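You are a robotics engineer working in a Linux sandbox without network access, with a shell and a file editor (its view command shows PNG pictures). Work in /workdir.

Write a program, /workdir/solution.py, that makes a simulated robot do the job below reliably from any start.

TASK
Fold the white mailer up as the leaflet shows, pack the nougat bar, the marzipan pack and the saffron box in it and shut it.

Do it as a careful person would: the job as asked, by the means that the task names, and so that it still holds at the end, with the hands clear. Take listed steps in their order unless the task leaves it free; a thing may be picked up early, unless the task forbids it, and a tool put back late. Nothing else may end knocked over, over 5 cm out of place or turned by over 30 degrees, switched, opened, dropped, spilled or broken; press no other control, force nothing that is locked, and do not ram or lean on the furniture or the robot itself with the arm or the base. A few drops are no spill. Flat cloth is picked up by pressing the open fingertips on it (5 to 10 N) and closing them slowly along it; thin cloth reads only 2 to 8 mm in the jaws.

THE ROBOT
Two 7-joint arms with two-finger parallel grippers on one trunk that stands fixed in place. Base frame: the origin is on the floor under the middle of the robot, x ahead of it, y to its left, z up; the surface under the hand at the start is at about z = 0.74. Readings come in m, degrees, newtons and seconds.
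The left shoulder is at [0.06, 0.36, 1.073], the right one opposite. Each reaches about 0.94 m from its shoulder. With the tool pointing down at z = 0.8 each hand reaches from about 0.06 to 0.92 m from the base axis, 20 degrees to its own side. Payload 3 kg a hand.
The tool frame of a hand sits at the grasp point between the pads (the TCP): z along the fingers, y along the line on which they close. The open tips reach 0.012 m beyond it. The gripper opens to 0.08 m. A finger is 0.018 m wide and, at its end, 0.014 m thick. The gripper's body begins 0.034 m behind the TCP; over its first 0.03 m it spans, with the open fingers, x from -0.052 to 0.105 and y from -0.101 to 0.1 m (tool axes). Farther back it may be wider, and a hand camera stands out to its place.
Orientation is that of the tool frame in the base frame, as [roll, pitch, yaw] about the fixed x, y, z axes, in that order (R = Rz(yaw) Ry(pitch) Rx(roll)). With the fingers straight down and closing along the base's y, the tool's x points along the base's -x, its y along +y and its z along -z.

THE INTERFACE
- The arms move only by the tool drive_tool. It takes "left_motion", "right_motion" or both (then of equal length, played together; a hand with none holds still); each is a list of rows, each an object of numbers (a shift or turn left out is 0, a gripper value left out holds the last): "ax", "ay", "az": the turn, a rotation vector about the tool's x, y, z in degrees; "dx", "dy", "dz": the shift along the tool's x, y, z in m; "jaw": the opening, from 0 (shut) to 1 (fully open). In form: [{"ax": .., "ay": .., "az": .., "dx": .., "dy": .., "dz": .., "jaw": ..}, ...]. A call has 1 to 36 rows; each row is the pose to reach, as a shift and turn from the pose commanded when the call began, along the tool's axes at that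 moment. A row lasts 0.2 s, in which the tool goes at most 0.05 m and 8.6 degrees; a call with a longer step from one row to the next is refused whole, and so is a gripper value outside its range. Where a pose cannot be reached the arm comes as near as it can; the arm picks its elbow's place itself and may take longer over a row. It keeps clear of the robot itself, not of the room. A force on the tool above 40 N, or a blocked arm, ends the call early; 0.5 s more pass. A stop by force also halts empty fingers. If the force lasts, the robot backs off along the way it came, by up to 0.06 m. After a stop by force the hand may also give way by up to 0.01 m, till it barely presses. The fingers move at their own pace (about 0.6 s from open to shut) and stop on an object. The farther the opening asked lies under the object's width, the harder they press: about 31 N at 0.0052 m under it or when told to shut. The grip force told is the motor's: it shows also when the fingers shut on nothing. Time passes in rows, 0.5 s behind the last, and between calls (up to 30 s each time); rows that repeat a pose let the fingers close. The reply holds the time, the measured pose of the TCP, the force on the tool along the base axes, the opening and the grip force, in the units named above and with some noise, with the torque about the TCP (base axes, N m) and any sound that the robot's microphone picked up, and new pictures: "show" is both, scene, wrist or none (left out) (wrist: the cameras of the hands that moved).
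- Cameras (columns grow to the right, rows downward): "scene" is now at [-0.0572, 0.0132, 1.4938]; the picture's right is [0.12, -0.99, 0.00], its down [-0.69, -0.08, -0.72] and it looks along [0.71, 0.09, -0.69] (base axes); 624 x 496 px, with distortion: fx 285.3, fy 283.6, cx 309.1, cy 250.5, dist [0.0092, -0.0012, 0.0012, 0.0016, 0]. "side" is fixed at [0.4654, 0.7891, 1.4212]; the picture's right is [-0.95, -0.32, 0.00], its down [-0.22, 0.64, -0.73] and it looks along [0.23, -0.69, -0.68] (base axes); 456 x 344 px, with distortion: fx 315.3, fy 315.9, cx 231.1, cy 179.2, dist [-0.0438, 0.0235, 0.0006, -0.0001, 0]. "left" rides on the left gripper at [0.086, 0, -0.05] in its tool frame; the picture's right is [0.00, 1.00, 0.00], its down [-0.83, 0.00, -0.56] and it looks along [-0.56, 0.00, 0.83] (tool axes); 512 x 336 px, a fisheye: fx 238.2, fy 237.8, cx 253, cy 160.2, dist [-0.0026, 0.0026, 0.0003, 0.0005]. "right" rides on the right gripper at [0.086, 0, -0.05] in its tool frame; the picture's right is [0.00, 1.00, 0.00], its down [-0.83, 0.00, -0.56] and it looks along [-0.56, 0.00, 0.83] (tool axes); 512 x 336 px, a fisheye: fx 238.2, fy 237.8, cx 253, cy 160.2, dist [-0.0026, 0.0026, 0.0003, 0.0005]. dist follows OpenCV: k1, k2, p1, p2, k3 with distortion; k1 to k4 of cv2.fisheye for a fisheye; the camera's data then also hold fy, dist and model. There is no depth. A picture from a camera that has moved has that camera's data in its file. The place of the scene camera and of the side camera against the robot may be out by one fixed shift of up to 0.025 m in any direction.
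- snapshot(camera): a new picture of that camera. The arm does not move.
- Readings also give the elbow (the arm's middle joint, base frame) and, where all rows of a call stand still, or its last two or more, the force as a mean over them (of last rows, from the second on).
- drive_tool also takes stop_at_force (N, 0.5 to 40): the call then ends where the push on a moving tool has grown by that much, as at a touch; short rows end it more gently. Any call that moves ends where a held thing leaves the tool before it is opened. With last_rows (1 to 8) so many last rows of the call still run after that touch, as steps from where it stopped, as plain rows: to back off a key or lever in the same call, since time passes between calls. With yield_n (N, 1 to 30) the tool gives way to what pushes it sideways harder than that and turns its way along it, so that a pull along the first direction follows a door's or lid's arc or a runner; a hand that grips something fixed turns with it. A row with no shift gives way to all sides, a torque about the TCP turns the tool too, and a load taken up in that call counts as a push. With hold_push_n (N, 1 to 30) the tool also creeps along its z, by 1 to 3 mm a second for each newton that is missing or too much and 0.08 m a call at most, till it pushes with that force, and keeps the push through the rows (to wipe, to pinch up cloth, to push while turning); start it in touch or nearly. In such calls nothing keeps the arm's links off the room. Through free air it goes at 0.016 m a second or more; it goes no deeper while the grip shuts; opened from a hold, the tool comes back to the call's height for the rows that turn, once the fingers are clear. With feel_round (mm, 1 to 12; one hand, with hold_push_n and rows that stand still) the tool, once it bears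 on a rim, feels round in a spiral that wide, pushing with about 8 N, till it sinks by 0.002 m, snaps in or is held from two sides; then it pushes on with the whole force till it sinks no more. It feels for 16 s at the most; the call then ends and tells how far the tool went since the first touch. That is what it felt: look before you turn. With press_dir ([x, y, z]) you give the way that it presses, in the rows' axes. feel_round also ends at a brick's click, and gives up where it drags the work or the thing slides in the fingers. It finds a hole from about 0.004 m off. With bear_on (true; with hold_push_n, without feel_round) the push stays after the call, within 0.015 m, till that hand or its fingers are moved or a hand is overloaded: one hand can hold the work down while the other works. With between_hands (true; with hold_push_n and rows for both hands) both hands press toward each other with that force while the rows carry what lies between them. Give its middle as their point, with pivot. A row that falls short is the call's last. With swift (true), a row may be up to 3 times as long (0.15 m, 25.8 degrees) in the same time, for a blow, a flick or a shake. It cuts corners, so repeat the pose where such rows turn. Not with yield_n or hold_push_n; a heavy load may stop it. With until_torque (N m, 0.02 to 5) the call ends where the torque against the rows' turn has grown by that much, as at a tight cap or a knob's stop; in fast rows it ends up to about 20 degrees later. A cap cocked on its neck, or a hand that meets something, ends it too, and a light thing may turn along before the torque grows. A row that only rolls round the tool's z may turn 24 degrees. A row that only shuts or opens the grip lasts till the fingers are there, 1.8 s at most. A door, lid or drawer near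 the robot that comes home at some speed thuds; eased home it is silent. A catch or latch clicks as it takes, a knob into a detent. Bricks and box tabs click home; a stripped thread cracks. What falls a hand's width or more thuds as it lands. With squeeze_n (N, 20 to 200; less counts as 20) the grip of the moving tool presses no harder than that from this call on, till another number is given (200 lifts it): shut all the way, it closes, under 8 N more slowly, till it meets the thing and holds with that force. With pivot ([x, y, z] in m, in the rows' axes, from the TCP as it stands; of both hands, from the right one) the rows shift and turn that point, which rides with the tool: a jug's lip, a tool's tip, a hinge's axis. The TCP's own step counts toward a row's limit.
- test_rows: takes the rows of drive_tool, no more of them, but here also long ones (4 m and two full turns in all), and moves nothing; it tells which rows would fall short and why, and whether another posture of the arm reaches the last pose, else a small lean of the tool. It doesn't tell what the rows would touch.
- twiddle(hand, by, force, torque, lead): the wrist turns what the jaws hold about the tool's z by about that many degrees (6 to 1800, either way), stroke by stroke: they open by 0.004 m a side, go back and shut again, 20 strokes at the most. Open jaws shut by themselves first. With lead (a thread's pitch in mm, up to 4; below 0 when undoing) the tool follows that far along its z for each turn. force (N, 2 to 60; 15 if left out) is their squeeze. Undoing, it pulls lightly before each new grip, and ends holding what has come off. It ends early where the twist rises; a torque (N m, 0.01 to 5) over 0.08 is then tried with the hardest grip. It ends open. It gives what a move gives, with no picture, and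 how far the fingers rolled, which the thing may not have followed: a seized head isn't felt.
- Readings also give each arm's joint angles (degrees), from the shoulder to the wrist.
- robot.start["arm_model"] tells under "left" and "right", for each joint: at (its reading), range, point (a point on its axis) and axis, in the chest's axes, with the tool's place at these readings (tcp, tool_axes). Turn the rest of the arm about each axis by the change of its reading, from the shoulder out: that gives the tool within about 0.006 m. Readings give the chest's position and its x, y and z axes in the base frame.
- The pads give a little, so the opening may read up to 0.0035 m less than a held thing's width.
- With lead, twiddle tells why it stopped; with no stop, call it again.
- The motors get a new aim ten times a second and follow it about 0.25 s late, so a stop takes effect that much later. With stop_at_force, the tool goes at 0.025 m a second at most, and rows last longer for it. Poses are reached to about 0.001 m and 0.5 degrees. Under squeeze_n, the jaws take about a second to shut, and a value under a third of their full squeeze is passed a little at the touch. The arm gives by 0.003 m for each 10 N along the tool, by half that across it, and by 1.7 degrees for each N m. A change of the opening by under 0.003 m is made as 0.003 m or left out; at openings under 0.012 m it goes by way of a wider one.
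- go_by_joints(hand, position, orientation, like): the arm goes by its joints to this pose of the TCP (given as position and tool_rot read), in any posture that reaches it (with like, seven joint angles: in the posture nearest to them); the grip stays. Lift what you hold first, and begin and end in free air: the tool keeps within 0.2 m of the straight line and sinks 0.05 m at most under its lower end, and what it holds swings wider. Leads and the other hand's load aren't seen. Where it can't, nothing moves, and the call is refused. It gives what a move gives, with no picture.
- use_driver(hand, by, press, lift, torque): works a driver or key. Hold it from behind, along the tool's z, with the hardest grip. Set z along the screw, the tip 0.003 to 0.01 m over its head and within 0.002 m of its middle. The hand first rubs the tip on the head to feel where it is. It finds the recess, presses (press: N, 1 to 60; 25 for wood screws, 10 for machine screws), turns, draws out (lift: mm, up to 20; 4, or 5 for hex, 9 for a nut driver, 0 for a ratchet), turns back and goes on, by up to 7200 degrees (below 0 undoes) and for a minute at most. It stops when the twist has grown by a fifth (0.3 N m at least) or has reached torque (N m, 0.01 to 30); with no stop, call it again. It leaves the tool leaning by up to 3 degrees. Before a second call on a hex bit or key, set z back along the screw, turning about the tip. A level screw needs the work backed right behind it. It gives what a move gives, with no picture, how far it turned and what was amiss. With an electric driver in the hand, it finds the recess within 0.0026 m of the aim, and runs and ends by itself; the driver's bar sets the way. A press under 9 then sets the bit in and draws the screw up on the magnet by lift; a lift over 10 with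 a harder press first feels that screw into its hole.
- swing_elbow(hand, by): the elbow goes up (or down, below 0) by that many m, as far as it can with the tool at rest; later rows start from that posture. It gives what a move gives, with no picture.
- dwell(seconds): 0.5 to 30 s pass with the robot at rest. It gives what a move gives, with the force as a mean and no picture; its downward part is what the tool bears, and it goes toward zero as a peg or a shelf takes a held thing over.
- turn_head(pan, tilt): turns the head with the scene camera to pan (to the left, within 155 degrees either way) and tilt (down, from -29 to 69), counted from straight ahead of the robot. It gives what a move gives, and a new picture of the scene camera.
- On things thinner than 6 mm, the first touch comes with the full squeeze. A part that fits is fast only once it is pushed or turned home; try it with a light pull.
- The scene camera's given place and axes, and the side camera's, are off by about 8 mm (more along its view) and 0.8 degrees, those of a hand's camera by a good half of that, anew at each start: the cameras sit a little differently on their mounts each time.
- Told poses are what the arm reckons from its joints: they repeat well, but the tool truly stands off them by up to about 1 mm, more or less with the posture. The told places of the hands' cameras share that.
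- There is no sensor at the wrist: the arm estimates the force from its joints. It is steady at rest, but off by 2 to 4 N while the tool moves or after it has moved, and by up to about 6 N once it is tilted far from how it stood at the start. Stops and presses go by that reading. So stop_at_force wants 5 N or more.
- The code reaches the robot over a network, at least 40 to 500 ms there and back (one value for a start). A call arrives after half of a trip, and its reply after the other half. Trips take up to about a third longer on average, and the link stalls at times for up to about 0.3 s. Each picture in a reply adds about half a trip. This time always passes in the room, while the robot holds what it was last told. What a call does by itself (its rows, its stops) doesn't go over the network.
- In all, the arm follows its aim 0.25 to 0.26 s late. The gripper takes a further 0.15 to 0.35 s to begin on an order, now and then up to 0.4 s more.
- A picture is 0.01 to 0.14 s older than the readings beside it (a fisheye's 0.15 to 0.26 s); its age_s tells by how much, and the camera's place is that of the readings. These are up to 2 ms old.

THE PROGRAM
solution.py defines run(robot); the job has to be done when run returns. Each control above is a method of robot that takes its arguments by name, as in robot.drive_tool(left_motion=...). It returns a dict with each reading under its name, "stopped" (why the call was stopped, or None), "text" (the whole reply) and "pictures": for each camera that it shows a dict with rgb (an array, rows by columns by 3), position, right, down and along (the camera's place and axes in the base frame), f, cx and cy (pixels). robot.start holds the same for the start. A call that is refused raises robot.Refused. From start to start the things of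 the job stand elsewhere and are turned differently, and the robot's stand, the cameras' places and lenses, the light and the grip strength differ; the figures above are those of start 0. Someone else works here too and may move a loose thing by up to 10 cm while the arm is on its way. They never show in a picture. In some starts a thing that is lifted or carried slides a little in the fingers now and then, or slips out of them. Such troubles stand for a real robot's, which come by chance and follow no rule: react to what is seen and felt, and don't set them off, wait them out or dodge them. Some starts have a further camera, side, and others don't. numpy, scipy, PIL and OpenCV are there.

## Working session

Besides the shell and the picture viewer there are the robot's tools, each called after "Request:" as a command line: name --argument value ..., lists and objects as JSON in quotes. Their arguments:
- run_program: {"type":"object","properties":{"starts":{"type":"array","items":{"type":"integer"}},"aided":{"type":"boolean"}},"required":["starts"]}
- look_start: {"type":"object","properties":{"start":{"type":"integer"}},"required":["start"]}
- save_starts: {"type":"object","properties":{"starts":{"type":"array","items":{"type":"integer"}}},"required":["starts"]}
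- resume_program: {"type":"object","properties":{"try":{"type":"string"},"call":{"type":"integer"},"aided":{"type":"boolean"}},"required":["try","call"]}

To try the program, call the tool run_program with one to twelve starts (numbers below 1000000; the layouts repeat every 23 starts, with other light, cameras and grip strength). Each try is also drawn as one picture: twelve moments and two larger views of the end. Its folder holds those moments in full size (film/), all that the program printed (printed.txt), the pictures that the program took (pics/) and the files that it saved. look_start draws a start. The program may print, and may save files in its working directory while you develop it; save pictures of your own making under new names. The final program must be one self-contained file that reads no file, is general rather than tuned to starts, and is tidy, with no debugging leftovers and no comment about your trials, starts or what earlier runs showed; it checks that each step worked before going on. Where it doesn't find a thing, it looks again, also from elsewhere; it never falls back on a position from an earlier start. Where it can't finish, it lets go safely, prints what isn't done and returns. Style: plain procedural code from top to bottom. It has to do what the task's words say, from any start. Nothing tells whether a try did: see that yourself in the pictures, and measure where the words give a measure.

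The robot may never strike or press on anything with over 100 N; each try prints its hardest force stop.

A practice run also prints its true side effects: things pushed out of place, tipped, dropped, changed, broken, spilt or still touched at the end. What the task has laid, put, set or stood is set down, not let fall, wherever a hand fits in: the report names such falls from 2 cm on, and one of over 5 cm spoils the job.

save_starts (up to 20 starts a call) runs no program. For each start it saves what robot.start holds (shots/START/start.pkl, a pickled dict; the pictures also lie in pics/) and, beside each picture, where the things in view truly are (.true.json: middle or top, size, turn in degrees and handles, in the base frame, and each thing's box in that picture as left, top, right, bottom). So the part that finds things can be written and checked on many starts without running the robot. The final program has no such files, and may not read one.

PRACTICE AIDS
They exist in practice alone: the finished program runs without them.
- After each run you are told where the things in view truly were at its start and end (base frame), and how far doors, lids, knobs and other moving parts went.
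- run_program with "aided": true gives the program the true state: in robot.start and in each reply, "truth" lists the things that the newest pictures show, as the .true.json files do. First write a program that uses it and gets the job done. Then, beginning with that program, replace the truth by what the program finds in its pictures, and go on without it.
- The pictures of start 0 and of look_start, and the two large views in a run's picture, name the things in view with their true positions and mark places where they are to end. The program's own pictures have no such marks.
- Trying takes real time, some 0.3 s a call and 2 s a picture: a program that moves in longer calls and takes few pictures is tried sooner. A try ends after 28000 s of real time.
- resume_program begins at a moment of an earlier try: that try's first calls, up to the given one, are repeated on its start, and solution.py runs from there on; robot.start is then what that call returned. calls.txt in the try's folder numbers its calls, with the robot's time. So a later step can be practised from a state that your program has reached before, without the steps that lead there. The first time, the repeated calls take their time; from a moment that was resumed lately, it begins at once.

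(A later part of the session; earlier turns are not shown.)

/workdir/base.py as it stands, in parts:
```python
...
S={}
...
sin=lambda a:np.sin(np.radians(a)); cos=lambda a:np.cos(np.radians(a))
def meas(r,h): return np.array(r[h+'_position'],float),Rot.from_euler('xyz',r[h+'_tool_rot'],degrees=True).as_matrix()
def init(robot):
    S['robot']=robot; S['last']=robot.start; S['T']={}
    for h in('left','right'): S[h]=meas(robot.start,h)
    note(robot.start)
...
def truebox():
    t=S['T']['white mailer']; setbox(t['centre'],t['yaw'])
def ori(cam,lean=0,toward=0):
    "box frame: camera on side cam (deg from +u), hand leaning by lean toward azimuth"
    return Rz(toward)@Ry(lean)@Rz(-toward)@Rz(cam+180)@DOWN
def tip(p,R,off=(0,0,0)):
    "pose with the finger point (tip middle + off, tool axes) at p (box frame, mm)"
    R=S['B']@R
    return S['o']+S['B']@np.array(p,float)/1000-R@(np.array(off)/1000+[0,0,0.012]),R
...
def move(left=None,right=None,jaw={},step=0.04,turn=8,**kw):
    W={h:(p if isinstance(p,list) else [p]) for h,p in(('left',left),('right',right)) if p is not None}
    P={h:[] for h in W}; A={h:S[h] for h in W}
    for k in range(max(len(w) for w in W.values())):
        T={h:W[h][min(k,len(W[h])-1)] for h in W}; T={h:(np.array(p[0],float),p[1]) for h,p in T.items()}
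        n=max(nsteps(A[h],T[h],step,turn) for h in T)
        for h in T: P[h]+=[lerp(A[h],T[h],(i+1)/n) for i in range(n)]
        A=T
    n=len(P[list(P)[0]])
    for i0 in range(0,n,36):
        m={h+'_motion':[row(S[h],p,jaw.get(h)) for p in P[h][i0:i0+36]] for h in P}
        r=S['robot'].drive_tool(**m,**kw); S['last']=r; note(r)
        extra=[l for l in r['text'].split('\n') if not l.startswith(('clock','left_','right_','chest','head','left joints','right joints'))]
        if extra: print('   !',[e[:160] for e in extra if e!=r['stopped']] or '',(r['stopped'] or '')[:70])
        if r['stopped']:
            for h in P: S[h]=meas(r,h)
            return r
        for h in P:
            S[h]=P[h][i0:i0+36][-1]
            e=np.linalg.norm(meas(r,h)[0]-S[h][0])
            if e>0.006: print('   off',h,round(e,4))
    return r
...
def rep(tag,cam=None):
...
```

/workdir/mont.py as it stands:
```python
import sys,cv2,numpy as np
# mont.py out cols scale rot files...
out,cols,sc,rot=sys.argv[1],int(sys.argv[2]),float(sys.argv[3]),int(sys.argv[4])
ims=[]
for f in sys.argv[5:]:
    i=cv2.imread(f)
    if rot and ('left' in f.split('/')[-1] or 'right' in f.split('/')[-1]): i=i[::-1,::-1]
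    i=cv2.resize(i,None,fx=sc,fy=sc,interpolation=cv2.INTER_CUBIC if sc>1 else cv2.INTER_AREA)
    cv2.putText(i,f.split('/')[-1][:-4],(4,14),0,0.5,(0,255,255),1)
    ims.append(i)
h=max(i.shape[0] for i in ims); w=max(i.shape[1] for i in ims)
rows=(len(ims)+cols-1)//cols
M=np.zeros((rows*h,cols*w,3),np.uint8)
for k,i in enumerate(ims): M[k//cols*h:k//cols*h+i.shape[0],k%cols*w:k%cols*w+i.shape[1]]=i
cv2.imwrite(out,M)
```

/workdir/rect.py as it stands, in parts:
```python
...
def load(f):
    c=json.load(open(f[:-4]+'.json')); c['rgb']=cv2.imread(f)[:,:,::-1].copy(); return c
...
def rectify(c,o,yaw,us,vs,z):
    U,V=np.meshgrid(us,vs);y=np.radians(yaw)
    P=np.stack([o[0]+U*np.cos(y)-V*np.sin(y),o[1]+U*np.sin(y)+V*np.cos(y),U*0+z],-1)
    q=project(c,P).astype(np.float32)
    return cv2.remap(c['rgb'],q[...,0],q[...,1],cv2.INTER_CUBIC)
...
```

Request:
run_program --starts '[2]' --aided true

```text
start 2: the program ran to its end; ended at 15 s after 17 calls; force stops 0; side effects: parcel is still touched; picture: runs/006_start2/film.png
truly, at the start (base frame, m): white mailer middle [0.589, 0.194, 0.741], turned -89.0 degrees; nougat bar middle [0.673, -0.262, 0.754], turned -85.0 degrees; white mailer inside top [0.593, 0.194, 0.743], turned -89.0 degrees; marzipan pack middle [0.588, -0.269, 0.755], turned -85.0 degrees; saffron box middle [0.503, -0.277, 0.754], turned -85.0 degrees; goods tray middle [0.588, -0.269, 0.746], turned -85.0 degrees; white mailer front wall middle [0.5, 0.192, 0.741], turned to 0.0 degrees (shut 90.0, open 0.0); white mailer right outer wall middle [0.592, 0.062, 0.741], turned to -0.0 degrees (shut 90.0, open 0.0); white mailer right front ear middle [0.503, 0.072, 0.741], turned to -0.0 degrees (shut 90.0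, open 0.0); white mailer back wall middle [0.68, 0.196, 0.741], turned to -0.0 degrees (shut 90.0, open 0.0); white mailer right wall top middle [0.593, 0.026, 0.741], turned to 0.0 degrees (shut 90.0, open 0.0); white mailer right back ear middle [0.681, 0.076, 0.741], turned to 0.0 degrees (shut 90.0, open 0.0); white mailer left outer wall middle [0.587, 0.326, 0.741], turned to -0.0 degrees (shut 90.0, open 0.0); white mailer left front ear middle [0.498, 0.313, 0.741], turned to -0.0 degrees (shut 90.0, open 0.0); white mailer right inner wall middle [0.594, -0.011, 0.741], turned to 0.0 degrees (shut 90.0, open 0.0); white mailer left back ear middle [0.676, 0.316, 0.741], turned to 0.0 degrees (shut 90.0, open 0.0)
truly, at the end (base frame, m): white mailer middle [0.591, 0.194, 0.741], turned -88.0 degrees; nougat bar middle [0.673, -0.262, 0.754], turned -85.0 degrees; white mailer inside top [0.595, 0.194, 0.743], turned -88.0 degrees; marzipan pack middle [0.588, -0.269, 0.755], turned -85.0 degrees; saffron box middle [0.503, -0.277, 0.754], turned -85.0 degrees; white mailer back wall middle [0.681, 0.197, 0.741], turned to 0.0 degrees (shut 90.0, open 0.0); white mailer left outer wall middle [0.588, 0.326, 0.742], turned to 0.0 degrees (shut 90.0, open 0.0); white mailer left back ear middle [0.676, 0.317, 0.742], turned to 0.0 degrees (shut 90.0, open 0.0); white mailer front wall middle [0.501, 0.192, 0.742], turned to 0.0 degrees (shut 90.0, open 0.0); white mailer right front ear middle [0.506, 0.072, 0.742], turned to 0.0 degrees (shut 90.0, open 0.0); white mailer left wall top middle [0.587, 0.363, 0.742], turned to -0.0 degrees (shut 90.0, open 0.0); white mailer left front ear middle [0.499, 0.312, 0.742], turned to 0.0 degrees (shut 90.0, open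 0.0); white mailer left inner wall middle [0.586, 0.399, 0.742], turned to -0.0 degrees (shut 90.0, open 0.0); white mailer lid middle [0.769, 0.199, 0.741], turned to -0.0 degrees (shut 90.0, open 0.0); white mailer left lid wing middle [0.766, 0.311, 0.742], turned to 0.0 degrees (shut 90.0, open 0.0); white mailer right outer wall middle [0.594, 0.062, 0.741], turned to -0.0 degrees (shut 90.0, open 0.0)
truly, parts that move: white mailer front wall turns from 90 (shut) to 0 (open) degrees: 0 at the start, 0 to 0 on the way, 0 at the end; white mailer right outer wall turns from 90 (shut) to 0 (open) degrees: -0 at the start, -0 to -0 on the way, -0 at the end; white mailer right front ear turns from 90 (shut) to 0 (open) degrees: -0 at the start, -0 to -0 on the way, 0 at the end; white mailer back wall turns from 90 (shut) to 0 (open) degrees: -0 at the start, -0 to -0 on the way, 0 at the end; white mailer right wall top turns from 90 (shut) to 0 (open) degrees: 0 at the start, 0 to 0 on the way, 0 at the end; white mailer right back ear turns from 90 (shut) to 0 (open) degrees: 0 at the start, 0 to 0 on the way, 0 at the end; white mailer left outer wall turns from 90 (shut) to 0 (open) degrees: -0 at the start, -0 to -0 on the way, 0 at the end; white mailer left front ear turns from 90 (shut) to 0 (open) degrees: -0 at the start, -0 to -0 on the way, 0 at the end
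above t=4 l[-50.7  25.2  12.6] F[-1. -0. -1.] w0 r[  59.5 -145.    10.3] F[ 0. -1.  1.] w0
pressed t=6 l[-50.   25.7   6.5] F[-0. -5. 12.] w0 r[  59.5 -140.     0.8] F[ 1. -0. -1.] w0
v-132 t=7 l[-50.   25.7   6.6] F[-1. -5. 12.] w0 r[  60.1 -133.3    0.9] F[ 0. -0. -1.] w0
v-130.5 t=7 l[-50.   25.7   6.6] F[-1. -4. 11.] w0 r[  59.5 -130.9    1.2] F[ 0. -0. -1.] w0
v-129.5 t=8 l[-50.   26.    6.6] F[-1. -4. 11.] w0 r[  59.8 -130.3    1.1] F[-0. -1. -0.] w0
a5 t=9 l[-49.9  26.1   6.7] F[-0. -2. 11.] w0 r[  60.2 -130.     6.8] F[ 2.  0. -1.] w0
      (array([0., 2., 1.]), -88.0, 0) BW=0 FW=0 LBE=0 LFE=0 LIW=-0 LLW=0 LOW=0 LWT=-0 L=-0 RFE=0 ROW=0
a10 t=10 l[-49.9  26.1   6.7] F[-0. -2. 11.] w0 r[  59.6 -129.4   12.2] F[-0. -0.  0.] w0
      (array([0., 2., 1.]), -88.0, 0) BW=0 FW=0 LBE=0 LFE=0 LIW=-0 LLW=0 LOW=0 LWT=-0 L=-0 RFE=0 ROW=-0
a20 t=12 l[-49.9  26.1   6.7] F[-0. -2. 11.] w0 r[  59.2 -126.2   23.3] F[ 0. -0. -1.] w0
      (array([0., 2., 1.]), -88.0, 0) BW=0 FW=0 LBE=0 LFE=0 LIW=-0 LLW=0 LOW=0 LWT=-0 L=-0 RFE=0 ROW=-0
a40 t=14 l[-49.9  26.2   6.7] F[-0. -3. 11.] w0 r[  59.8 -115.3   42.9] F[ 0. -0. -1.] w0
      (array([0., 2., 1.]), -88.0, 0) BW=0 FW=0 LBE=0 LFE=0 LIW=-0 LLW=0 LOW=0 LWT=-0 L=-0 RFE=0 ROW=-0
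back t=15 l[-49.9  26.2   6.7] F[-0. -2. 10.] w0 r[  60.  -150.4   40.4] F[-1.  1.  0.] w0
      (array([0., 2., 1.]), -88.0, 0) BW=0 FW=0 LBE=0 LFE=0 LIW=-0 LLW=0 LOW=0 LWT=-0 L=-0 RFE=0 ROW=-0
```

```bash
cd /workdir; cat > t.py <<'E'
def run(robot):
    init(robot); truebox()
    RL=ori(90,0,90); RR=ori(-90,0,-90)
    move(left=tip([-20,35,200],ori(180)))
    move(left=tip([-20,35,120],RL),right=tip([20,-145,100],RR),jaw={'left':1,'right':0})
    move(left=tip([-20,35,12],RL),right=tip([20,-145,10],RR)); rep('above')
    move(left=tip([-20,35,-2],RL),right=tip([20,-140,0.8],RR),step=0.003); rep('pressed')
    for v in (-132,-130.5,-129.5):
        move(right=tip([20,v,0.8],RR)); rep('v%g'%v)
    def arc(a,r=64.5): return tip([20,-56.5-9-r*cos(a),0.8+r*sin(a)],RR)
    for a in (5,10,20,40):
        move(right=arc(a),step=0.003); rep('a%g'%a,'right')
    move(right=tip([20,-150,40],RR),step=0.01); rep('back','right scene')
E
cat base.py t.py > solution.py
```

```text
(no output)
```

Request:
run_program --starts '[2]' --aided true

```text
start 2: the program ran to its end; ended at 19 s after 18 calls; force stops 0; side effects: parcel is still touched; picture: runs/007_start2/film.png
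truly, at the start (base frame, m): white mailer middle [0.589, 0.194, 0.741], turned -89.0 degrees; nougat bar middle [0.673, -0.262, 0.754], turned -85.0 degrees; white mailer inside top [0.593, 0.194, 0.743], turned -89.0 degrees; marzipan pack middle [0.588, -0.269, 0.755], turned -85.0 degrees; saffron box middle [0.503, -0.277, 0.754], turned -85.0 degrees; goods tray middle [0.588, -0.269, 0.746], turned -85.0 degrees; white mailer front wall middle [0.5, 0.192, 0.741], turned to 0.0 degrees (shut 90.0, open 0.0); white mailer right outer wall middle [0.592, 0.062, 0.741], turned to -0.0 degrees (shut 90.0, open 0.0); white mailer right front ear middle [0.503, 0.072, 0.741], turned to -0.0 degrees (shut 90.0, open 0.0); white mailer back wall middle [0.68, 0.196, 0.741], turned to -0.0 degrees (shut 90.0, open 0.0); white mailer right wall top middle [0.593, 0.026, 0.741], turned to 0.0 degrees (shut 90.0, open 0.0); white mailer right back ear middle [0.681, 0.076, 0.741], turned to 0.0 degrees (shut 90.0, open 0.0); white mailer left outer wall middle [0.587, 0.326, 0.741], turned to -0.0 degrees (shut 90.0, open 0.0); white mailer left front ear middle [0.498, 0.313, 0.741], turned to -0.0 degrees (shut 90.0, open 0.0); white mailer right inner wall middle [0.594, -0.011, 0.741], turned to 0.0 degrees (shut 90.0, open 0.0); white mailer left back ear middle [0.676, 0.316, 0.741], turned to 0.0 degrees (shut 90.0, open 0.0)
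truly, at the end (base frame, m): white mailer middle [0.59, 0.194, 0.741], turned -89.0 degrees; nougat bar middle [0.673, -0.262, 0.754], turned -85.0 degrees; white mailer inside top [0.594, 0.194, 0.743], turned -89.0 degrees; marzipan pack middle [0.588, -0.269, 0.755], turned -85.0 degrees; saffron box middle [0.503, -0.277, 0.754], turned -85.0 degrees; white mailer back wall middle [0.68, 0.196, 0.741], turned to 0.0 degrees (shut 90.0, open 0.0); white mailer front wall middle [0.5, 0.192, 0.742], turned to 0.0 degrees (shut 90.0, open 0.0); white mailer left back ear middle [0.676, 0.316, 0.742], turned to 0.0 degrees (shut 90.0, open 0.0); white mailer left outer wall middle [0.587, 0.326, 0.742], turned to 0.0 degrees (shut 90.0, open 0.0); white mailer right front ear middle [0.504, 0.072, 0.742], turned to 0.0 degrees (shut 90.0, open 0.0); white mailer lid middle [0.768, 0.198, 0.741], turned to -0.0 degrees (shut 90.0, open 0.0); white mailer right back ear middle [0.681, 0.076, 0.742], turned to 0.0 degrees (shut 90.0, open 0.0); white mailer left wall top middle [0.586, 0.363, 0.742], turned to -0.0 degrees (shut 90.0, open 0.0); white mailer right outer wall middle [0.592, 0.062, 0.742], turned to 0.0 degrees (shut 90.0, open 0.0); white mailer left front ear middle [0.498, 0.312, 0.742], turned to 0.0 degrees (shut 90.0, open 0.0); white mailer left lid wing middle [0.766, 0.31, 0.741], turned to 0.0 degrees (shut 90.0, open 0.0)
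truly, parts that move: white mailer front wall turns from 90 (shut) to 0 (open) degrees: 0 at the start, 0 to 0 on the way, 0 at the end; white mailer right outer wall turns from 90 (shut) to 0 (open) degrees: -0 at the start, -0 to -0 on the way, 0 at the end; white mailer right front ear turns from 90 (shut) to 0 (open) degrees: -0 at the start, -0 to -0 on the way, 0 at the end; white mailer back wall turns from 90 (shut) to 0 (open) degrees: -0 at the start, -0 to -0 on the way, 0 at the end; white mailer right wall top turns from 90 (shut) to 0 (open) degrees: 0 at the start, 0 to 0 on the way, 0 at the end; white mailer right back ear turns from 90 (shut) to 0 (open) degrees: 0 at the start, 0 to 0 on the way, 0 at the end; white mailer left outer wall turns from 90 (shut) to 0 (open) degrees: -0 at the start, -0 to -0 on the way, 0 at the end; white mailer left front ear turns from 90 (shut) to 0 (open) degrees: -0 at the start, -0 to -0 on the way, 0 at the end
above t=9 l[-19.9  34.5  11.5] F[-1. -0.  0.] w80 r[  19.3 -145.3   10.9] F[0. 1. 1.] w0
pressed t=11 l[-20.1  35.2   3.3] F[-3. -4. 12.] w80 r[  20.1 -140.4    1.4] F[ 1.  0. -0.] w0
   ! ['right hand out of reach, approached as far as the arm can: row 1 (row 1: the arm would meet the other arm; short by 0.007 m and 0.0 degrees)'] 
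   off right 0.0077
v-132 t=12 l[-20.1  35.2   3.3] F[-3. -4. 12.] w80 r[  20.2 -139.6    1.5] F[ 1.  0. -1.] w0
   off right 0.0081
v-130.5 t=12 l[-20.1  35.2   3.3] F[-3. -4. 12.] w80 r[  19.6 -138.5    0.5] F[ 1.  1. -0.] w0
   off right 0.0091
v-129.5 t=13 l[-20.1  35.2   3.3] F[-3. -4. 13.] w80 r[  19.6 -138.5    0.7] F[ 1.  1. -0.] w0
   off right 0.0092
a5 t=14 l[-20.1  35.2   3.3] F[-3. -4. 12.] w80 r[  19.5 -138.9    6.5] F[ 0. -0. -2.] w0
      (array([0., 1., 1.]), -89.0, 0) BW=0 FW=0 LBE=0 LFE=0 LLW=0 LOW=0 LWT=-0 L=-0 RBE=0 RFE=0 ROW=0
   ! ['right hand out of reach, approached as far as the arm can: row 2 (row 2: the arm would meet the other arm; short by 0.005 m and 0.0 degrees)'] 
   off right 0.0106
a10 t=15 l[-20.1  35.2   3.3] F[-3. -4. 12.] w80 r[  19.7 -138.6    7.5] F[ 0.  0. -1.] w0
      (array([0., 1., 1.]), -89.0, 0) BW=0 FW=0 LBE=0 LFE=0 LLW=0 LOW=0 LWT=-0 L=-0 RBE=0 RFE=0 ROW=0
   ! ['right hand out of reach, approached as far as the arm can: row 2 (row 2: the arm would meet the other arm; short by 0.006 m and 0.0 degrees)'] 
   off right 0.0198
a20 t=16 l[-20.1  35.2   3.3] F[-3. -4. 13.] w80 r[  19.7 -138.8    7.7] F[ 0. -0. -1.] w0
      (array([0., 1., 1.]), -89.0, 0) BW=0 FW=0 LBE=0 LFE=0 LLW=0 LOW=0 LWT=-0 L=-0 RBE=0 RFE=0 ROW=0
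   ! ['right hand out of reach, approached as far as the arm can: row 2 (row 2: the arm would meet the other arm; short by 0.006 m and 0.0 degrees)'] 
   off right 0.0421
a40 t=17 l[-20.1  35.2   3.3] F[-3. -4. 12.] w80 r[  19.8 -138.8    7.6] F[ 0.  0. -1.] w0
      (array([0., 1., 1.]), -89.0, 0) BW=0 FW=0 LBE=0 LFE=0 LLW=0 LOW=0 LWT=-0 L=-0 RBE=0 RFE=0 ROW=0
   off right 0.0418
back t=18 l[-20.1  35.2   3.3] F[-3. -3. 12.] w80 r[  20.1 -173.5    5.5] F[ 1.  1. -1.] w0
      (array([0., 1., 1.]), -89.0, 0) BW=0 FW=0 LBE=0 LFE=0 LLW=0 LOW=0 LWT=-0 L=-0 RBE=0 RFE=0 ROW=0
```

```bash
cd /workdir; python3 - <<'E'
s=open('base.py').read()
s=s.replace("        if r['stopped']:\n","        if r['stopped'] or 'out of reach' in r['text']:\n")
s=s.replace("            for h in P: S[h]=meas(r,h)\n","            for h in P: S[h]=meas(r,h)\n            if not r['stopped'] or 'stop_at_force' not in kw: raise RuntimeError('stopped')\n")
open('base.py','w').write(s)
E
cat > t.py <<'E'
def run(robot):
    init(robot); truebox()
    RL=ori(90,15,90); RR=ori(-90,0,-90)
    move(left=tip([0,35,120],RL),right=tip([30,-145,100],RR),jaw={'left':1,'right':0})
    move(left=tip([0,35,12],RL),right=tip([30,-145,10],RR)); rep('above')
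    move(left=tip([0,35,0],RL),right=tip([30,-140,0.6],RR),step=0.003); rep('pressed')
    for v in (-132,-130.5,-129.5):
        move(right=tip([30,v,0.6],RR)); rep('v%g'%v)
    def arc(a,r=64.5): return tip([30,-56.5-9-r*cos(a),0.8+r*sin(a)],RR)
    for a in (5,10,20,40):
        move(right=arc(a),step=0.003); rep('a%g'%a,'right')
    move(right=tip([30,-150,40],RR),step=0.01); rep('back','right scene')
E
cat base.py t.py > solution.py
```

```text
(no output)
```

Request:
run_program --starts '[12]' --aided true

```text
start 12: the program ran to its end; ended at 20 s after 17 calls; force stops 0; side effects: parcel is still touched; picture: runs/008_start12/film.png
truly, at the start (base frame, m): white mailer middle [0.618, 0.204, 0.741], turned -2.0 degrees; nougat bar middle [0.508, -0.145, 0.754], turned 110.0 degrees; white mailer inside top [0.618, 0.208, 0.743], turned -2.0 degrees; marzipan pack middle [0.588, -0.116, 0.755], turned 110.0 degrees; saffron box middle [0.668, -0.086, 0.754], turned 110.0 degrees; white mailer back wall middle [0.621, 0.294, 0.741], turned to -0.0 degrees (shut 90.0, open 0.0); white mailer left back ear middle [0.501, 0.296, 0.741], turned to 0.0 degrees (shut 90.0, open 0.0); white mailer left lid wing middle [0.511, 0.386, 0.741], turned to 0.0 degrees (shut 90.0, open 0.0); white mailer lid middle [0.623, 0.383, 0.741], turned to -0.0 degrees (shut 90.0, open 0.0); white mailer left outer wall middle [0.486, 0.208, 0.741], turned to -0.0 degrees (shut 90.0, open 0.0); white mailer tuck flap middle [0.626, 0.467, 0.741], turned to -0.0 degrees (shut 90.0, open 0.0); white mailer left wall top middle [0.449, 0.209, 0.741], turned to 0.0 degrees (shut 90.0, open 0.0); white mailer right back ear middle [0.741, 0.289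, 0.741], turned to 0.0 degrees (shut 90.0, open 0.0); white mailer right lid wing middle [0.735, 0.379, 0.741], turned to 0.0 degrees (shut 90.0, open 0.0); white mailer left inner wall middle [0.413, 0.21, 0.741], turned to 0.0 degrees (shut 90.0, open 0.0); white mailer front wall middle [0.616, 0.114, 0.741], turned to 0.0 degrees (shut 90.0, open 0.0)
truly, at the end (base frame, m): white mailer middle [0.619, 0.205, 0.741], turned -1.0 degrees; nougat bar middle [0.508, -0.145, 0.754], turned 110.0 degrees; white mailer inside top [0.619, 0.209, 0.743], turned -1.0 degrees; marzipan pack middle [0.588, -0.116, 0.755], turned 110.0 degrees; saffron box middle [0.668, -0.086, 0.754], turned 110.0 degrees; white mailer back wall middle [0.621, 0.295, 0.741], turned to 0.0 degrees (shut 90.0, open 0.0); white mailer front wall middle [0.617, 0.115, 0.742], turned to 1.3 degrees (shut 90.0, open 0.0); white mailer right front ear middle [0.737, 0.113, 0.742], turned to 0.0 degrees (shut 90.0, open 0.0); white mailer right back ear middle [0.741, 0.291, 0.742], turned to 0.0 degrees (shut 90.0, open 0.0); white mailer left back ear middle [0.501, 0.297, 0.742], turned to 0.0 degrees (shut 90.0, open 0.0); white mailer right outer wall middle [0.751, 0.202, 0.742], turned to 0.0 degrees (shut 90.0, open 0.0); white mailer left outer wall middle [0.487, 0.208, 0.741], turned to 0.0 degrees (shut 90.0, open 0.0); white mailer lid middle [0.623, 0.383, 0.741], turned to -0.0 degrees (shut 90.0, open 0.0); white mailer left front ear middle [0.497, 0.119, 0.742], turned to 0.0 degrees (shut 90.0, open 0.0); white mailer right wall top middle [0.788, 0.201, 0.742], turned to -0.0 degrees (shut 90.0, open 0.0); white mailer left wall top middle [0.45, 0.209, 0.742], turned to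 -0.0 degrees (shut 90.0, open 0.0)
truly, parts that move: white mailer back wall turns from 90 (shut) to 0 (open) degrees: -0 at the start, -0 to -0 on the way, 0 at the end; white mailer left back ear turns from 90 (shut) to 0 (open) degrees: 0 at the start, 0 to 0 on the way, 0 at the end; white mailer left lid wing turns from 90 (shut) to 0 (open) degrees: 0 at the start, 0 to 0 on the way, 0 at the end; white mailer lid turns from 90 (shut) to 0 (open) degrees: -0 at the start, -0 to -0 on the way, -0 at the end; white mailer left outer wall turns from 90 (shut) to 0 (open) degrees: -0 at the start, -0 to -0 on the way, 0 at the end; white mailer tuck flap turns from 90 (shut) to 0 (open) degrees: -0 at the start, -0 to -0 on the way, -0 at the end; white mailer left wall top turns from 90 (shut) to 0 (open) degrees: 0 at the start, 0 to 0 on the way, -0 at the end; white mailer right back ear turns from 90 (shut) to 0 (open) degrees: 0 at the start, 0 to 0 on the way, 0 at the end
above t=4 l[-0.  34.7 11.9] F[-0. -1. -2.] w80 r[  30.2 -144.1   10.2] F[-0. -1.  1.] w0
pressed t=6 l[ 0.3 34.9  5.4] F[-7. -2. 12.] w80 r[  29.3 -140.3    0.7] F[ 0. -1. -1.] w0
v-132 t=7 l[ 0.3 35.   5.4] F[-6. -3. 11.] w80 r[  29.9 -132.1    0.9] F[-1. -2. -1.] w0
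v-130.5 t=8 l[ 0.5 35.   5.4] F[-6. -2. 11.] w80 r[  29.9 -131.7    1. ] F[-1. -4. -1.] w0
v-129.5 t=9 l[ 1.1 35.4  5.4] F[-4. -1. 11.] w80 r[  30.2 -130.8    1.2] F[-0. -4. -1.] w0
a5 t=10 l[ 1.1 35.4  5.4] F[-4. -1. 11.] w80 r[  29.6 -129.2    6.4] F[-0. -1. -2.] w0
      (array([1., 1., 1.]), -1.0, 0) BW=0 FW=1 LBE=0 LFE=0 LOW=0 LWT=-0 L=0 RBE=0 RFE=0 ROW=0 RWT=-0
a10 t=12 l[ 1.1 35.4  5.4] F[-4. -1. 11.] w80 r[  30.5 -128.7   12.5] F[ 0. -2. -1.] w0
      (array([1., 1., 1.]), -1.0, 0) BW=0 FW=1 LBE=0 LFE=0 LOW=0 LWT=-0 L=0 RBE=0 RFE=0 ROW=0 RWT=-0
a20 t=14 l[ 1.2 35.4  5.4] F[-4. -1. 11.] w80 r[  29.7 -126.1   23. ] F[-1. -1. -3.] w0
      (array([1., 1., 1.]), -1.0, 0) BW=0 FW=1 LBE=0 LFE=0 LOW=0 LWT=-0 L=-0 RBE=0 RFE=0 ROW=0 RWT=-0
a40 t=17 l[ 1.2 35.4  5.4] F[-3. -2. 10.] w80 r[  29.7 -114.6   42.3] F[-0. -1. -3.] w0
      (array([1., 1., 1.]), -1.0, 0) BW=0 FW=1 LBE=0 LFE=0 LOW=0 LWT=-0 L=-0 RBE=0 RFE=0 ROW=0 RWT=-0
back t=19 l[ 1.2 35.4  5.4] F[-4. -1. 11.] w80 r[  29.5 -150.    40.9] F[-0.  0. -2.] w0
      (array([1., 1., 1.]), -1.0, 0) BW=0 FW=1 LBE=0 LFE=0 LOW=0 LWT=-0 L=-0 RBE=0 RFE=0 ROW=0 RWT=-0
```

```bash
cd /workdir
cat > t.py <<'E'
def run(robot):
    init(robot); truebox()
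    RL=ori(90,15,90); RR=ori(-90,0,-90)
    move(left=tip([0,35,120],RL),right=tip([30,-145,100],RR),jaw={'left':1,'right':0})
    move(left=tip([0,35,12],RL),right=tip([30,-145,10],RR)); rep('above')
    move(left=tip([0,35,-4],RL),step=0.003); rep('pressed')
    for lean,z0,inter in ((0,0.2,4),(3,0.6,4),(6,1.0,4),(-5,0.8,4)):
        RR=ori(-90,lean,-90)
        v0=(S['B'].T@(np.array(S['T']['white mailer']['centre'])-S['o']))[1]*1000
        move(right=tip([20,-140,10],RR))
        move(right=tip([20,-137,z0],RR),step=0.003)
        def arc(a,r=67-inter): return tip([20,v0-56.5-8.8-r*cos(a),z0+r*sin(a)],RR)
        move(right=arc(0),step=0.002); rep('lean%g'%lean)
        for a in (1.5,3,6,15):
            move(right=arc(a),step=0.0007); rep(' a%g'%a,'right' if a>2 else None)
        if S['T']['front wall']['now']>8: break
    else: return
    move(right=[arc(a,66) for a in (20,25,30,35,40)],step=0.005); rep('a40','right')
    move(right=tip([20,-150,40],RR),step=0.01); rep('back','right scene')
    robot.dwell(seconds=10); rep('later','right')
E
cat base.py t.py > solution.py
```

```text
(no output)
```

Request:
run_program --starts '[12]' --aided true

```text
start 12: the program ran to its end; ended at 65 s after 43 calls; force stops 0; side effects: parcel is still touched; picture: runs/009_start12/film.png
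truly, at the start (base frame, m): white mailer middle [0.618, 0.204, 0.741], turned -2.0 degrees; nougat bar middle [0.508, -0.145, 0.754], turned 110.0 degrees; white mailer inside top [0.618, 0.208, 0.743], turned -2.0 degrees; marzipan pack middle [0.588, -0.116, 0.755], turned 110.0 degrees; saffron box middle [0.668, -0.086, 0.754], turned 110.0 degrees; white mailer back wall middle [0.621, 0.294, 0.741], turned to -0.0 degrees (shut 90.0, open 0.0); white mailer left back ear middle [0.501, 0.296, 0.741], turned to 0.0 degrees (shut 90.0, open 0.0); white mailer left lid wing middle [0.511, 0.386, 0.741], turned to 0.0 degrees (shut 90.0, open 0.0); white mailer lid middle [0.623, 0.383, 0.741], turned to -0.0 degrees (shut 90.0, open 0.0); white mailer left outer wall middle [0.486, 0.208, 0.741], turned to -0.0 degrees (shut 90.0, open 0.0); white mailer tuck flap middle [0.626, 0.467, 0.741], turned to -0.0 degrees (shut 90.0, open 0.0); white mailer left wall top middle [0.449, 0.209, 0.741], turned to 0.0 degrees (shut 90.0, open 0.0); white mailer right back ear middle [0.741, 0.289, 0.741], turned to 0.0 degrees (shut 90.0, open 0.0); white mailer right lid wing middle [0.735, 0.379, 0.741], turned to 0.0 degrees (shut 90.0, open 0.0); white mailer left inner wall middle [0.413, 0.21, 0.741], turned to 0.0 degrees (shut 90.0, open 0.0); white mailer front wall middle [0.616, 0.114, 0.741], turned to 0.0 degrees (shut 90.0, open 0.0)
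truly, at the end (base frame, m): white mailer middle [0.62, 0.206, 0.741], turned -1.0 degrees; nougat bar middle [0.508, -0.145, 0.754], turned 110.0 degrees; white mailer inside top [0.62, 0.21, 0.743], turned -1.0 degrees; marzipan pack middle [0.588, -0.116, 0.755], turned 110.0 degrees; saffron box middle [0.668, -0.086, 0.754], turned 110.0 degrees; white mailer front wall middle [0.618, 0.116, 0.742], turned to 0.3 degrees (shut 90.0, open 0.0); white mailer back wall middle [0.622, 0.296, 0.742], turned to 0.0 degrees (shut 90.0, open 0.0); white mailer right front ear middle [0.738, 0.115, 0.742], turned to 0.0 degrees (shut 90.0, open 0.0); white mailer right back ear middle [0.742, 0.292, 0.742], turned to 0.0 degrees (shut 90.0, open 0.0); white mailer left back ear middle [0.502, 0.297, 0.742], turned to 0.0 degrees (shut 90.0, open 0.0); white mailer right outer wall middle [0.752, 0.204, 0.742], turned to 0.0 degrees (shut 90.0, open 0.0); white mailer left outer wall middle [0.488, 0.209, 0.742], turned to 0.0 degrees (shut 90.0, open 0.0); white mailer lid middle [0.623, 0.385, 0.742], turned to -0.0 degrees (shut 90.0, open 0.0); white mailer left front ear middle [0.498, 0.12, 0.742], turned to -0.0 degrees (shut 90.0, open 0.0); white mailer right wall top middle [0.789, 0.203, 0.742], turned to -0.0 degrees (shut 90.0, open 0.0); white mailer left wall top middle [0.451, 0.21, 0.742], turned to -0.0 degrees (shut 90.0, open 0.0)
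truly, parts that move: white mailer back wall turns from 90 (shut) to 0 (open) degrees: -0 at the start, -0 to -0 on the way, 0 at the end; white mailer left back ear turns from 90 (shut) to 0 (open) degrees: 0 at the start, 0 to 0 on the way, 0 at the end; white mailer left lid wing turns from 90 (shut) to 0 (open) degrees: 0 at the start, 0 to 0 on the way, 0 at the end; white mailer lid turns from 90 (shut) to 0 (open) degrees: -0 at the start, -0 to -0 on the way, -0 at the end; white mailer left outer wall turns from 90 (shut) to 0 (open) degrees: -0 at the start, -0 to -0 on the way, 0 at the end; white mailer tuck flap turns from 90 (shut) to 0 (open) degrees: -0 at the start, -0 to -0 on the way, -0 at the end; white mailer left wall top turns from 90 (shut) to 0 (open) degrees: 0 at the start, 0 to 0 on the way, -0 at the end; white mailer right back ear turns from 90 (shut) to 0 (open) degrees: 0 at the start, 0 to 0 on the way, 0 at the end
W=0 LWT=-0 L=0 RBE=0 RFE=0 ROW=0 RWT=-0
 a15 t=20 l[ 1.5 35.5  5.3] F[-8. -1. 19.] w80 r[  19.2 -125.6   16.9] F[-1. -1. -1.] w0
      (array([1., 1., 1.]), -2.0, 0) BW=0 FW=1 LBE=0 LFE=0 LOW=0 LWT=-0 L=-0 RBE=0 RFE=0 ROW=0 RWT=-0
lean3 t=26 l[ 1.6 35.7  5.2] F[-6. -1. 18.] w80 r[  20.8 -130.7    0.6] F[ 2. -8.  0.] w0
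 a1.5 t=27 l[ 1.6 35.7  5.2] F[-6. -0. 18.] w80 r[  20.8 -130.7    0.7] F[ 3. -7. -2.] w0
 a3 t=29 l[ 1.6 35.8  5.2] F[-6. -0. 18.] w80 r[  20.4 -130.5    2.8] F[ 2. -7. -1.] w0
      (array([1., 1., 1.]), -1.0, 0) BW=0 FW=2 LBE=0 LFE=0 LOW=0 LWT=-0 L=-0 RBE=0 RFE=0 ROW=0 RWT=-0
 a6 t=31 l[ 1.7 36.   5.2] F[-6.  0. 19.] w80 r[  20.2 -126.2    6.4] F[ 1. -1. -1.] w0
      (array([2., 1., 1.]), -1.0, 0) BW=0 FW=1 LBE=0 LFE=0 LOW=0 LWT=-0 L=-0 RBE=0 RFE=0 ROW=0 RWT=-0
 a15 t=35 l[ 1.7 35.9  5.2] F[-6. -0. 19.] w80 r[  19.6 -123.6   17.2] F[-1. -1. -2.] w0
      (array([2., 1., 1.]), -1.0, 0) BW=0 FW=1 LBE=0 LFE=0 LOW=0 LWT=-0 L=-0 RBE=0 RFE=0 ROW=0 RWT=-0
lean6 t=40 l[ 1.8 35.9  5.2] F[-4. -0. 18.] w80 r[  21.4 -130.2    1.1] F[ -0. -10.   2.] w0
 a1.5 t=42 l[ 1.8 36.   5.2] F[-4. -0. 18.] w80 r[  20.9 -130.2    1.4] F[ -0. -10.  -0.] w0
 a3 t=43 l[ 1.8 36.   5.2] F[-4. -0. 18.] w80 r[  20.6 -130.3    2.4] F[-1. -9. -1.] w0
      (array([2., 2., 1.]), -1.0, 0) BW=0 FW=1 LBE=0 LFE=0 LOW=0 LWT=-0 L=-0 RBE=0 RFE=0 ROW=0 RWT=-0
 a6 t=45 l[ 1.8 36.   5.2] F[-4. -0. 18.] w80 r[  20.3 -126.5    7. ] F[-1.  0. -2.] w0
      (array([2., 2., 1.]), -1.0, 0) BW=0 FW=1 LBE=0 LFE=0 LOW=0 LWT=-0 L=-0 RBE=0 RFE=0 ROW=0 RWT=-0
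 a15 t=50 l[ 1.8 36.   5.2] F[-4. -0. 18.] w80 r[  20.3 -124.    17.4] F[ 1. -1. -3.] w0
      (array([2., 2., 1.]), -1.0, 0) BW=0 FW=1 LBE=0 LFE=0 LOW=0 LWT=-0 L=-0 RBE=0 RFE=0 ROW=0 RWT=-0
lean-5 t=56 l[ 2.1 36.3  5.2] F[-4.  0. 18.] w80 r[  20.3 -130.     1.1] F[ -2. -11.   4.] w0
 a1.5 t=57 l[ 2.1 36.3  5.2] F[-4.  0. 18.] w80 r[  20.3 -129.9    1.1] F[ -1. -11.   2.] w0
 a3 t=58 l[ 2.1 36.3  5.2] F[-5.  0. 18.] w80 r[  20.4 -129.9    1.7] F[-0. -9. -2.] w0
      (array([2., 2., 1.]), -1.0, 0) BW=0 FW=1 LBE=0 LFE=-0 LOW=0 LWT=-0 L=-0 RBE=0 RFE=0 ROW=0 RWT=-0
 a6 t=61 l[ 2.1 36.4  5.2] F[-5.  0. 18.] w80 r[  20.4 -129.8    4.6] F[ 1. -9. -4.] w0
      (array([2., 2., 2.]), -1.0, 0) BW=0 FW=4 LBE=0 LFE=-0 LOW=0 LWT=-0 L=-0 RBE=0 RFE=0 ROW=0 RWT=-0
 a15 t=65 l[ 2.2 36.5  5.2] F[-4.  1. 18.] w80 r[  19.8 -124.5   15.9] F[-2. -1. -3.] w0
      (array([2., 2., 1.]), -1.0, 0) BW=0 FW=0 LBE=0 LFE=-0 LOW=0 LWT=-0 L=-0 RBE=0 RFE=0 ROW=0 RWT=-0
```

```bash
cd /workdir; cat > top.py <<'E'
from rect import *
ims=[]
for s in range(23):
    c=load(f'shots/{s}/pics/000_scene.png')
    us=np.arange(-0.9,0.7,0.005);vs=np.arange(1.25,0.15,-0.005)
    im=rectify(c,(0,0),-90,us,vs,0.74)[:,:,::-1].copy()
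    for y in np.arange(-0.6,0.81,0.2):
        x=int(round((-y+0.9)/0.005));cv2.line(im,(x,0),(x,2000),(255,0,0) if abs(y)>.01 else (0,0,255),1)
    for v in np.arange(0.2,1.21,0.2):
        x=int(round((1.25-v)/0.005));cv2.line(im,(0,x),(2000,x),(255,0,0) if abs(v-.4)>.01 else (0,0,255),1)
    cv2.putText(im,str(s),(4,14),0,0.5,(0,255,255))
    ims.append(im)
ims.append(ims[0]*0)
cv2.imwrite('m.png',np.vstack([np.hstack(ims[i*4:i*4+4]) for i in range(6)]))
E
python3 top.py
```

```text
(no output)
```

View /workdir/m.png

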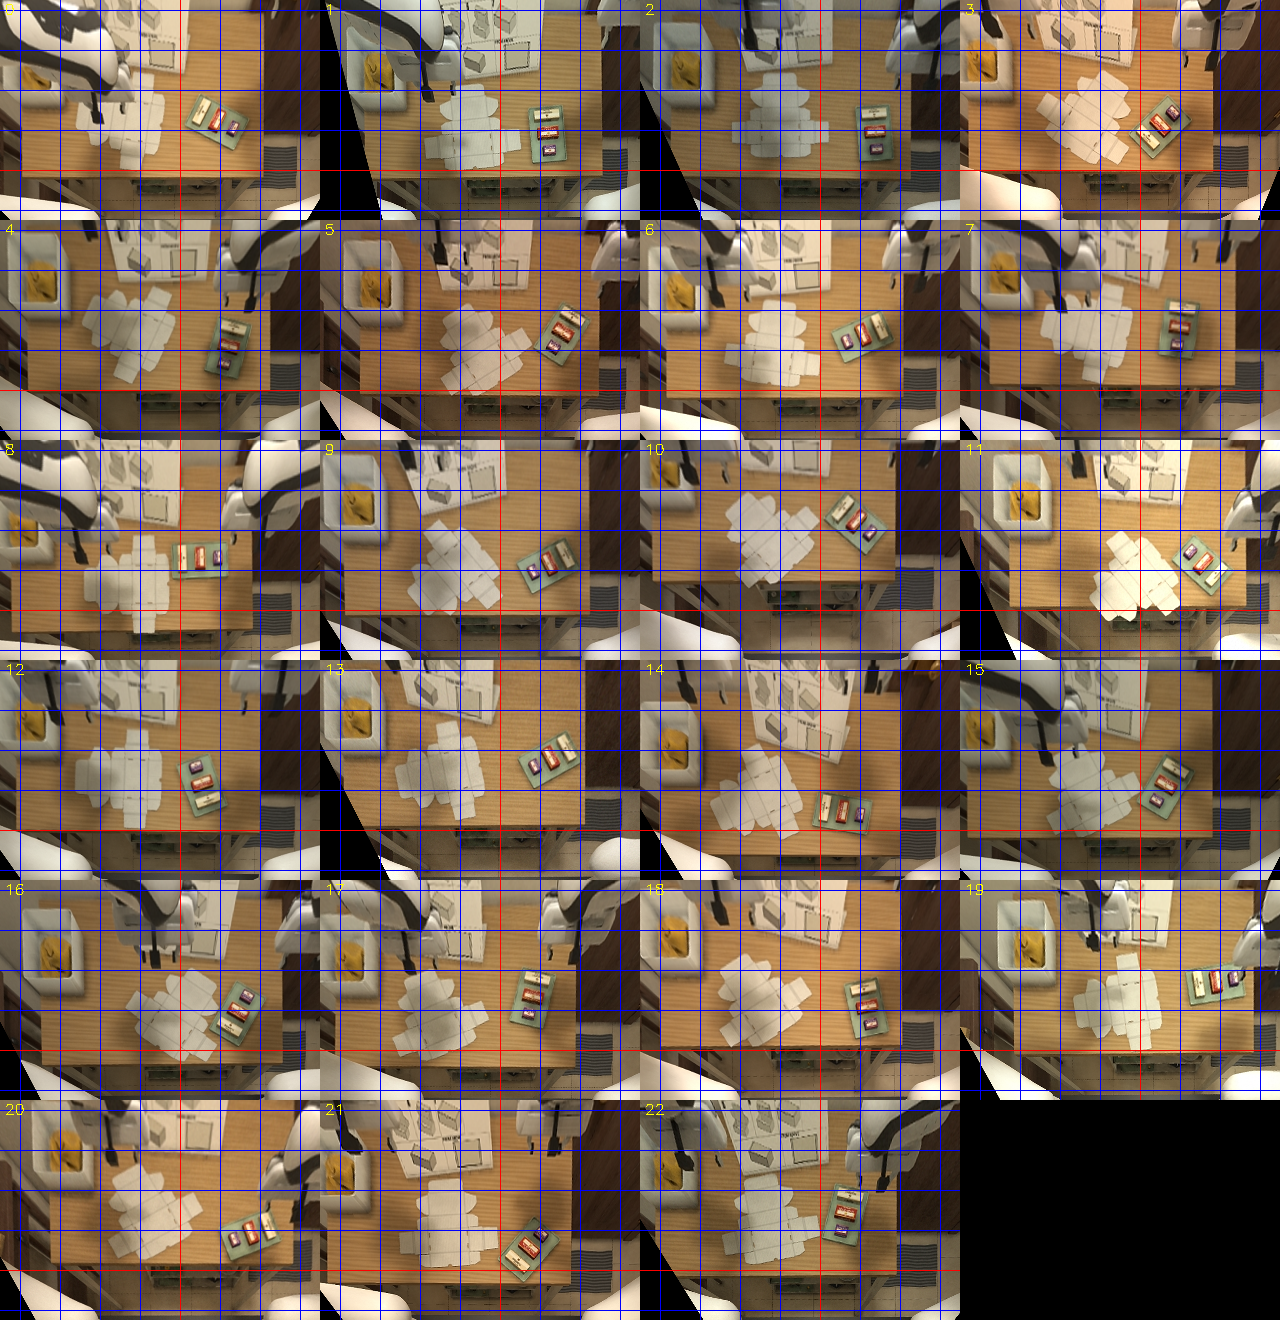

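```bash
cd /workdir; cat > t.py <<'E'
def run(robot):
    init(robot); truebox()
    RL=ori(-90)
    move(left=tip([0,0,30],RL),jaw={'left':1})
    move(left=tip([0,0,0],RL),step=0.005); rep('pressed')
    move(left=tip([0,-125,0],RL),step=0.01); rep('dragged','left')
    move(left=tip([0,-125,80],RL)); rep('up','left'); truebox()
    RL=ori(180,25,180)
    move(left=tip([-70,30,80],RL),jaw={'left':0})
    move(left=tip([-70,30,15],RL))
    move(left=tip([-70,30,1],RL),step=0.004); rep('hold')
    RR=ori(90,40,-90)
    move(right=[tip([250,-160,200],ori(0)),tip([60,-160,100],RR),tip([60,-140,-15],RR)],jaw={'right':0}); rep('r')
    off=(9,0,0)
    def arc(a,r=57): return tip([60,-56.5-r*cos(a)-2*sin(a),1.5+r*sin(a)-2*cos(a)],RR,off)
    move(right=arc(-10),step=0.01); rep('under','right')
    a0=-10
    for a1 in (15,30,60,90,120):
        move(right=[arc(a) for a in np.arange(a0,a1+1,5)]); rep('a%d'%a1,'right')
        a0=max(-10,a1-65)
        move(right=[arc(a) for a in np.arange(a1,a0-1,-5)]); rep('  back%d'%a0,'right')
    robot.dwell(seconds=20); rep('later','right scene')
E
cat base.py t.py > solution.py
```

```text
(no output)
```

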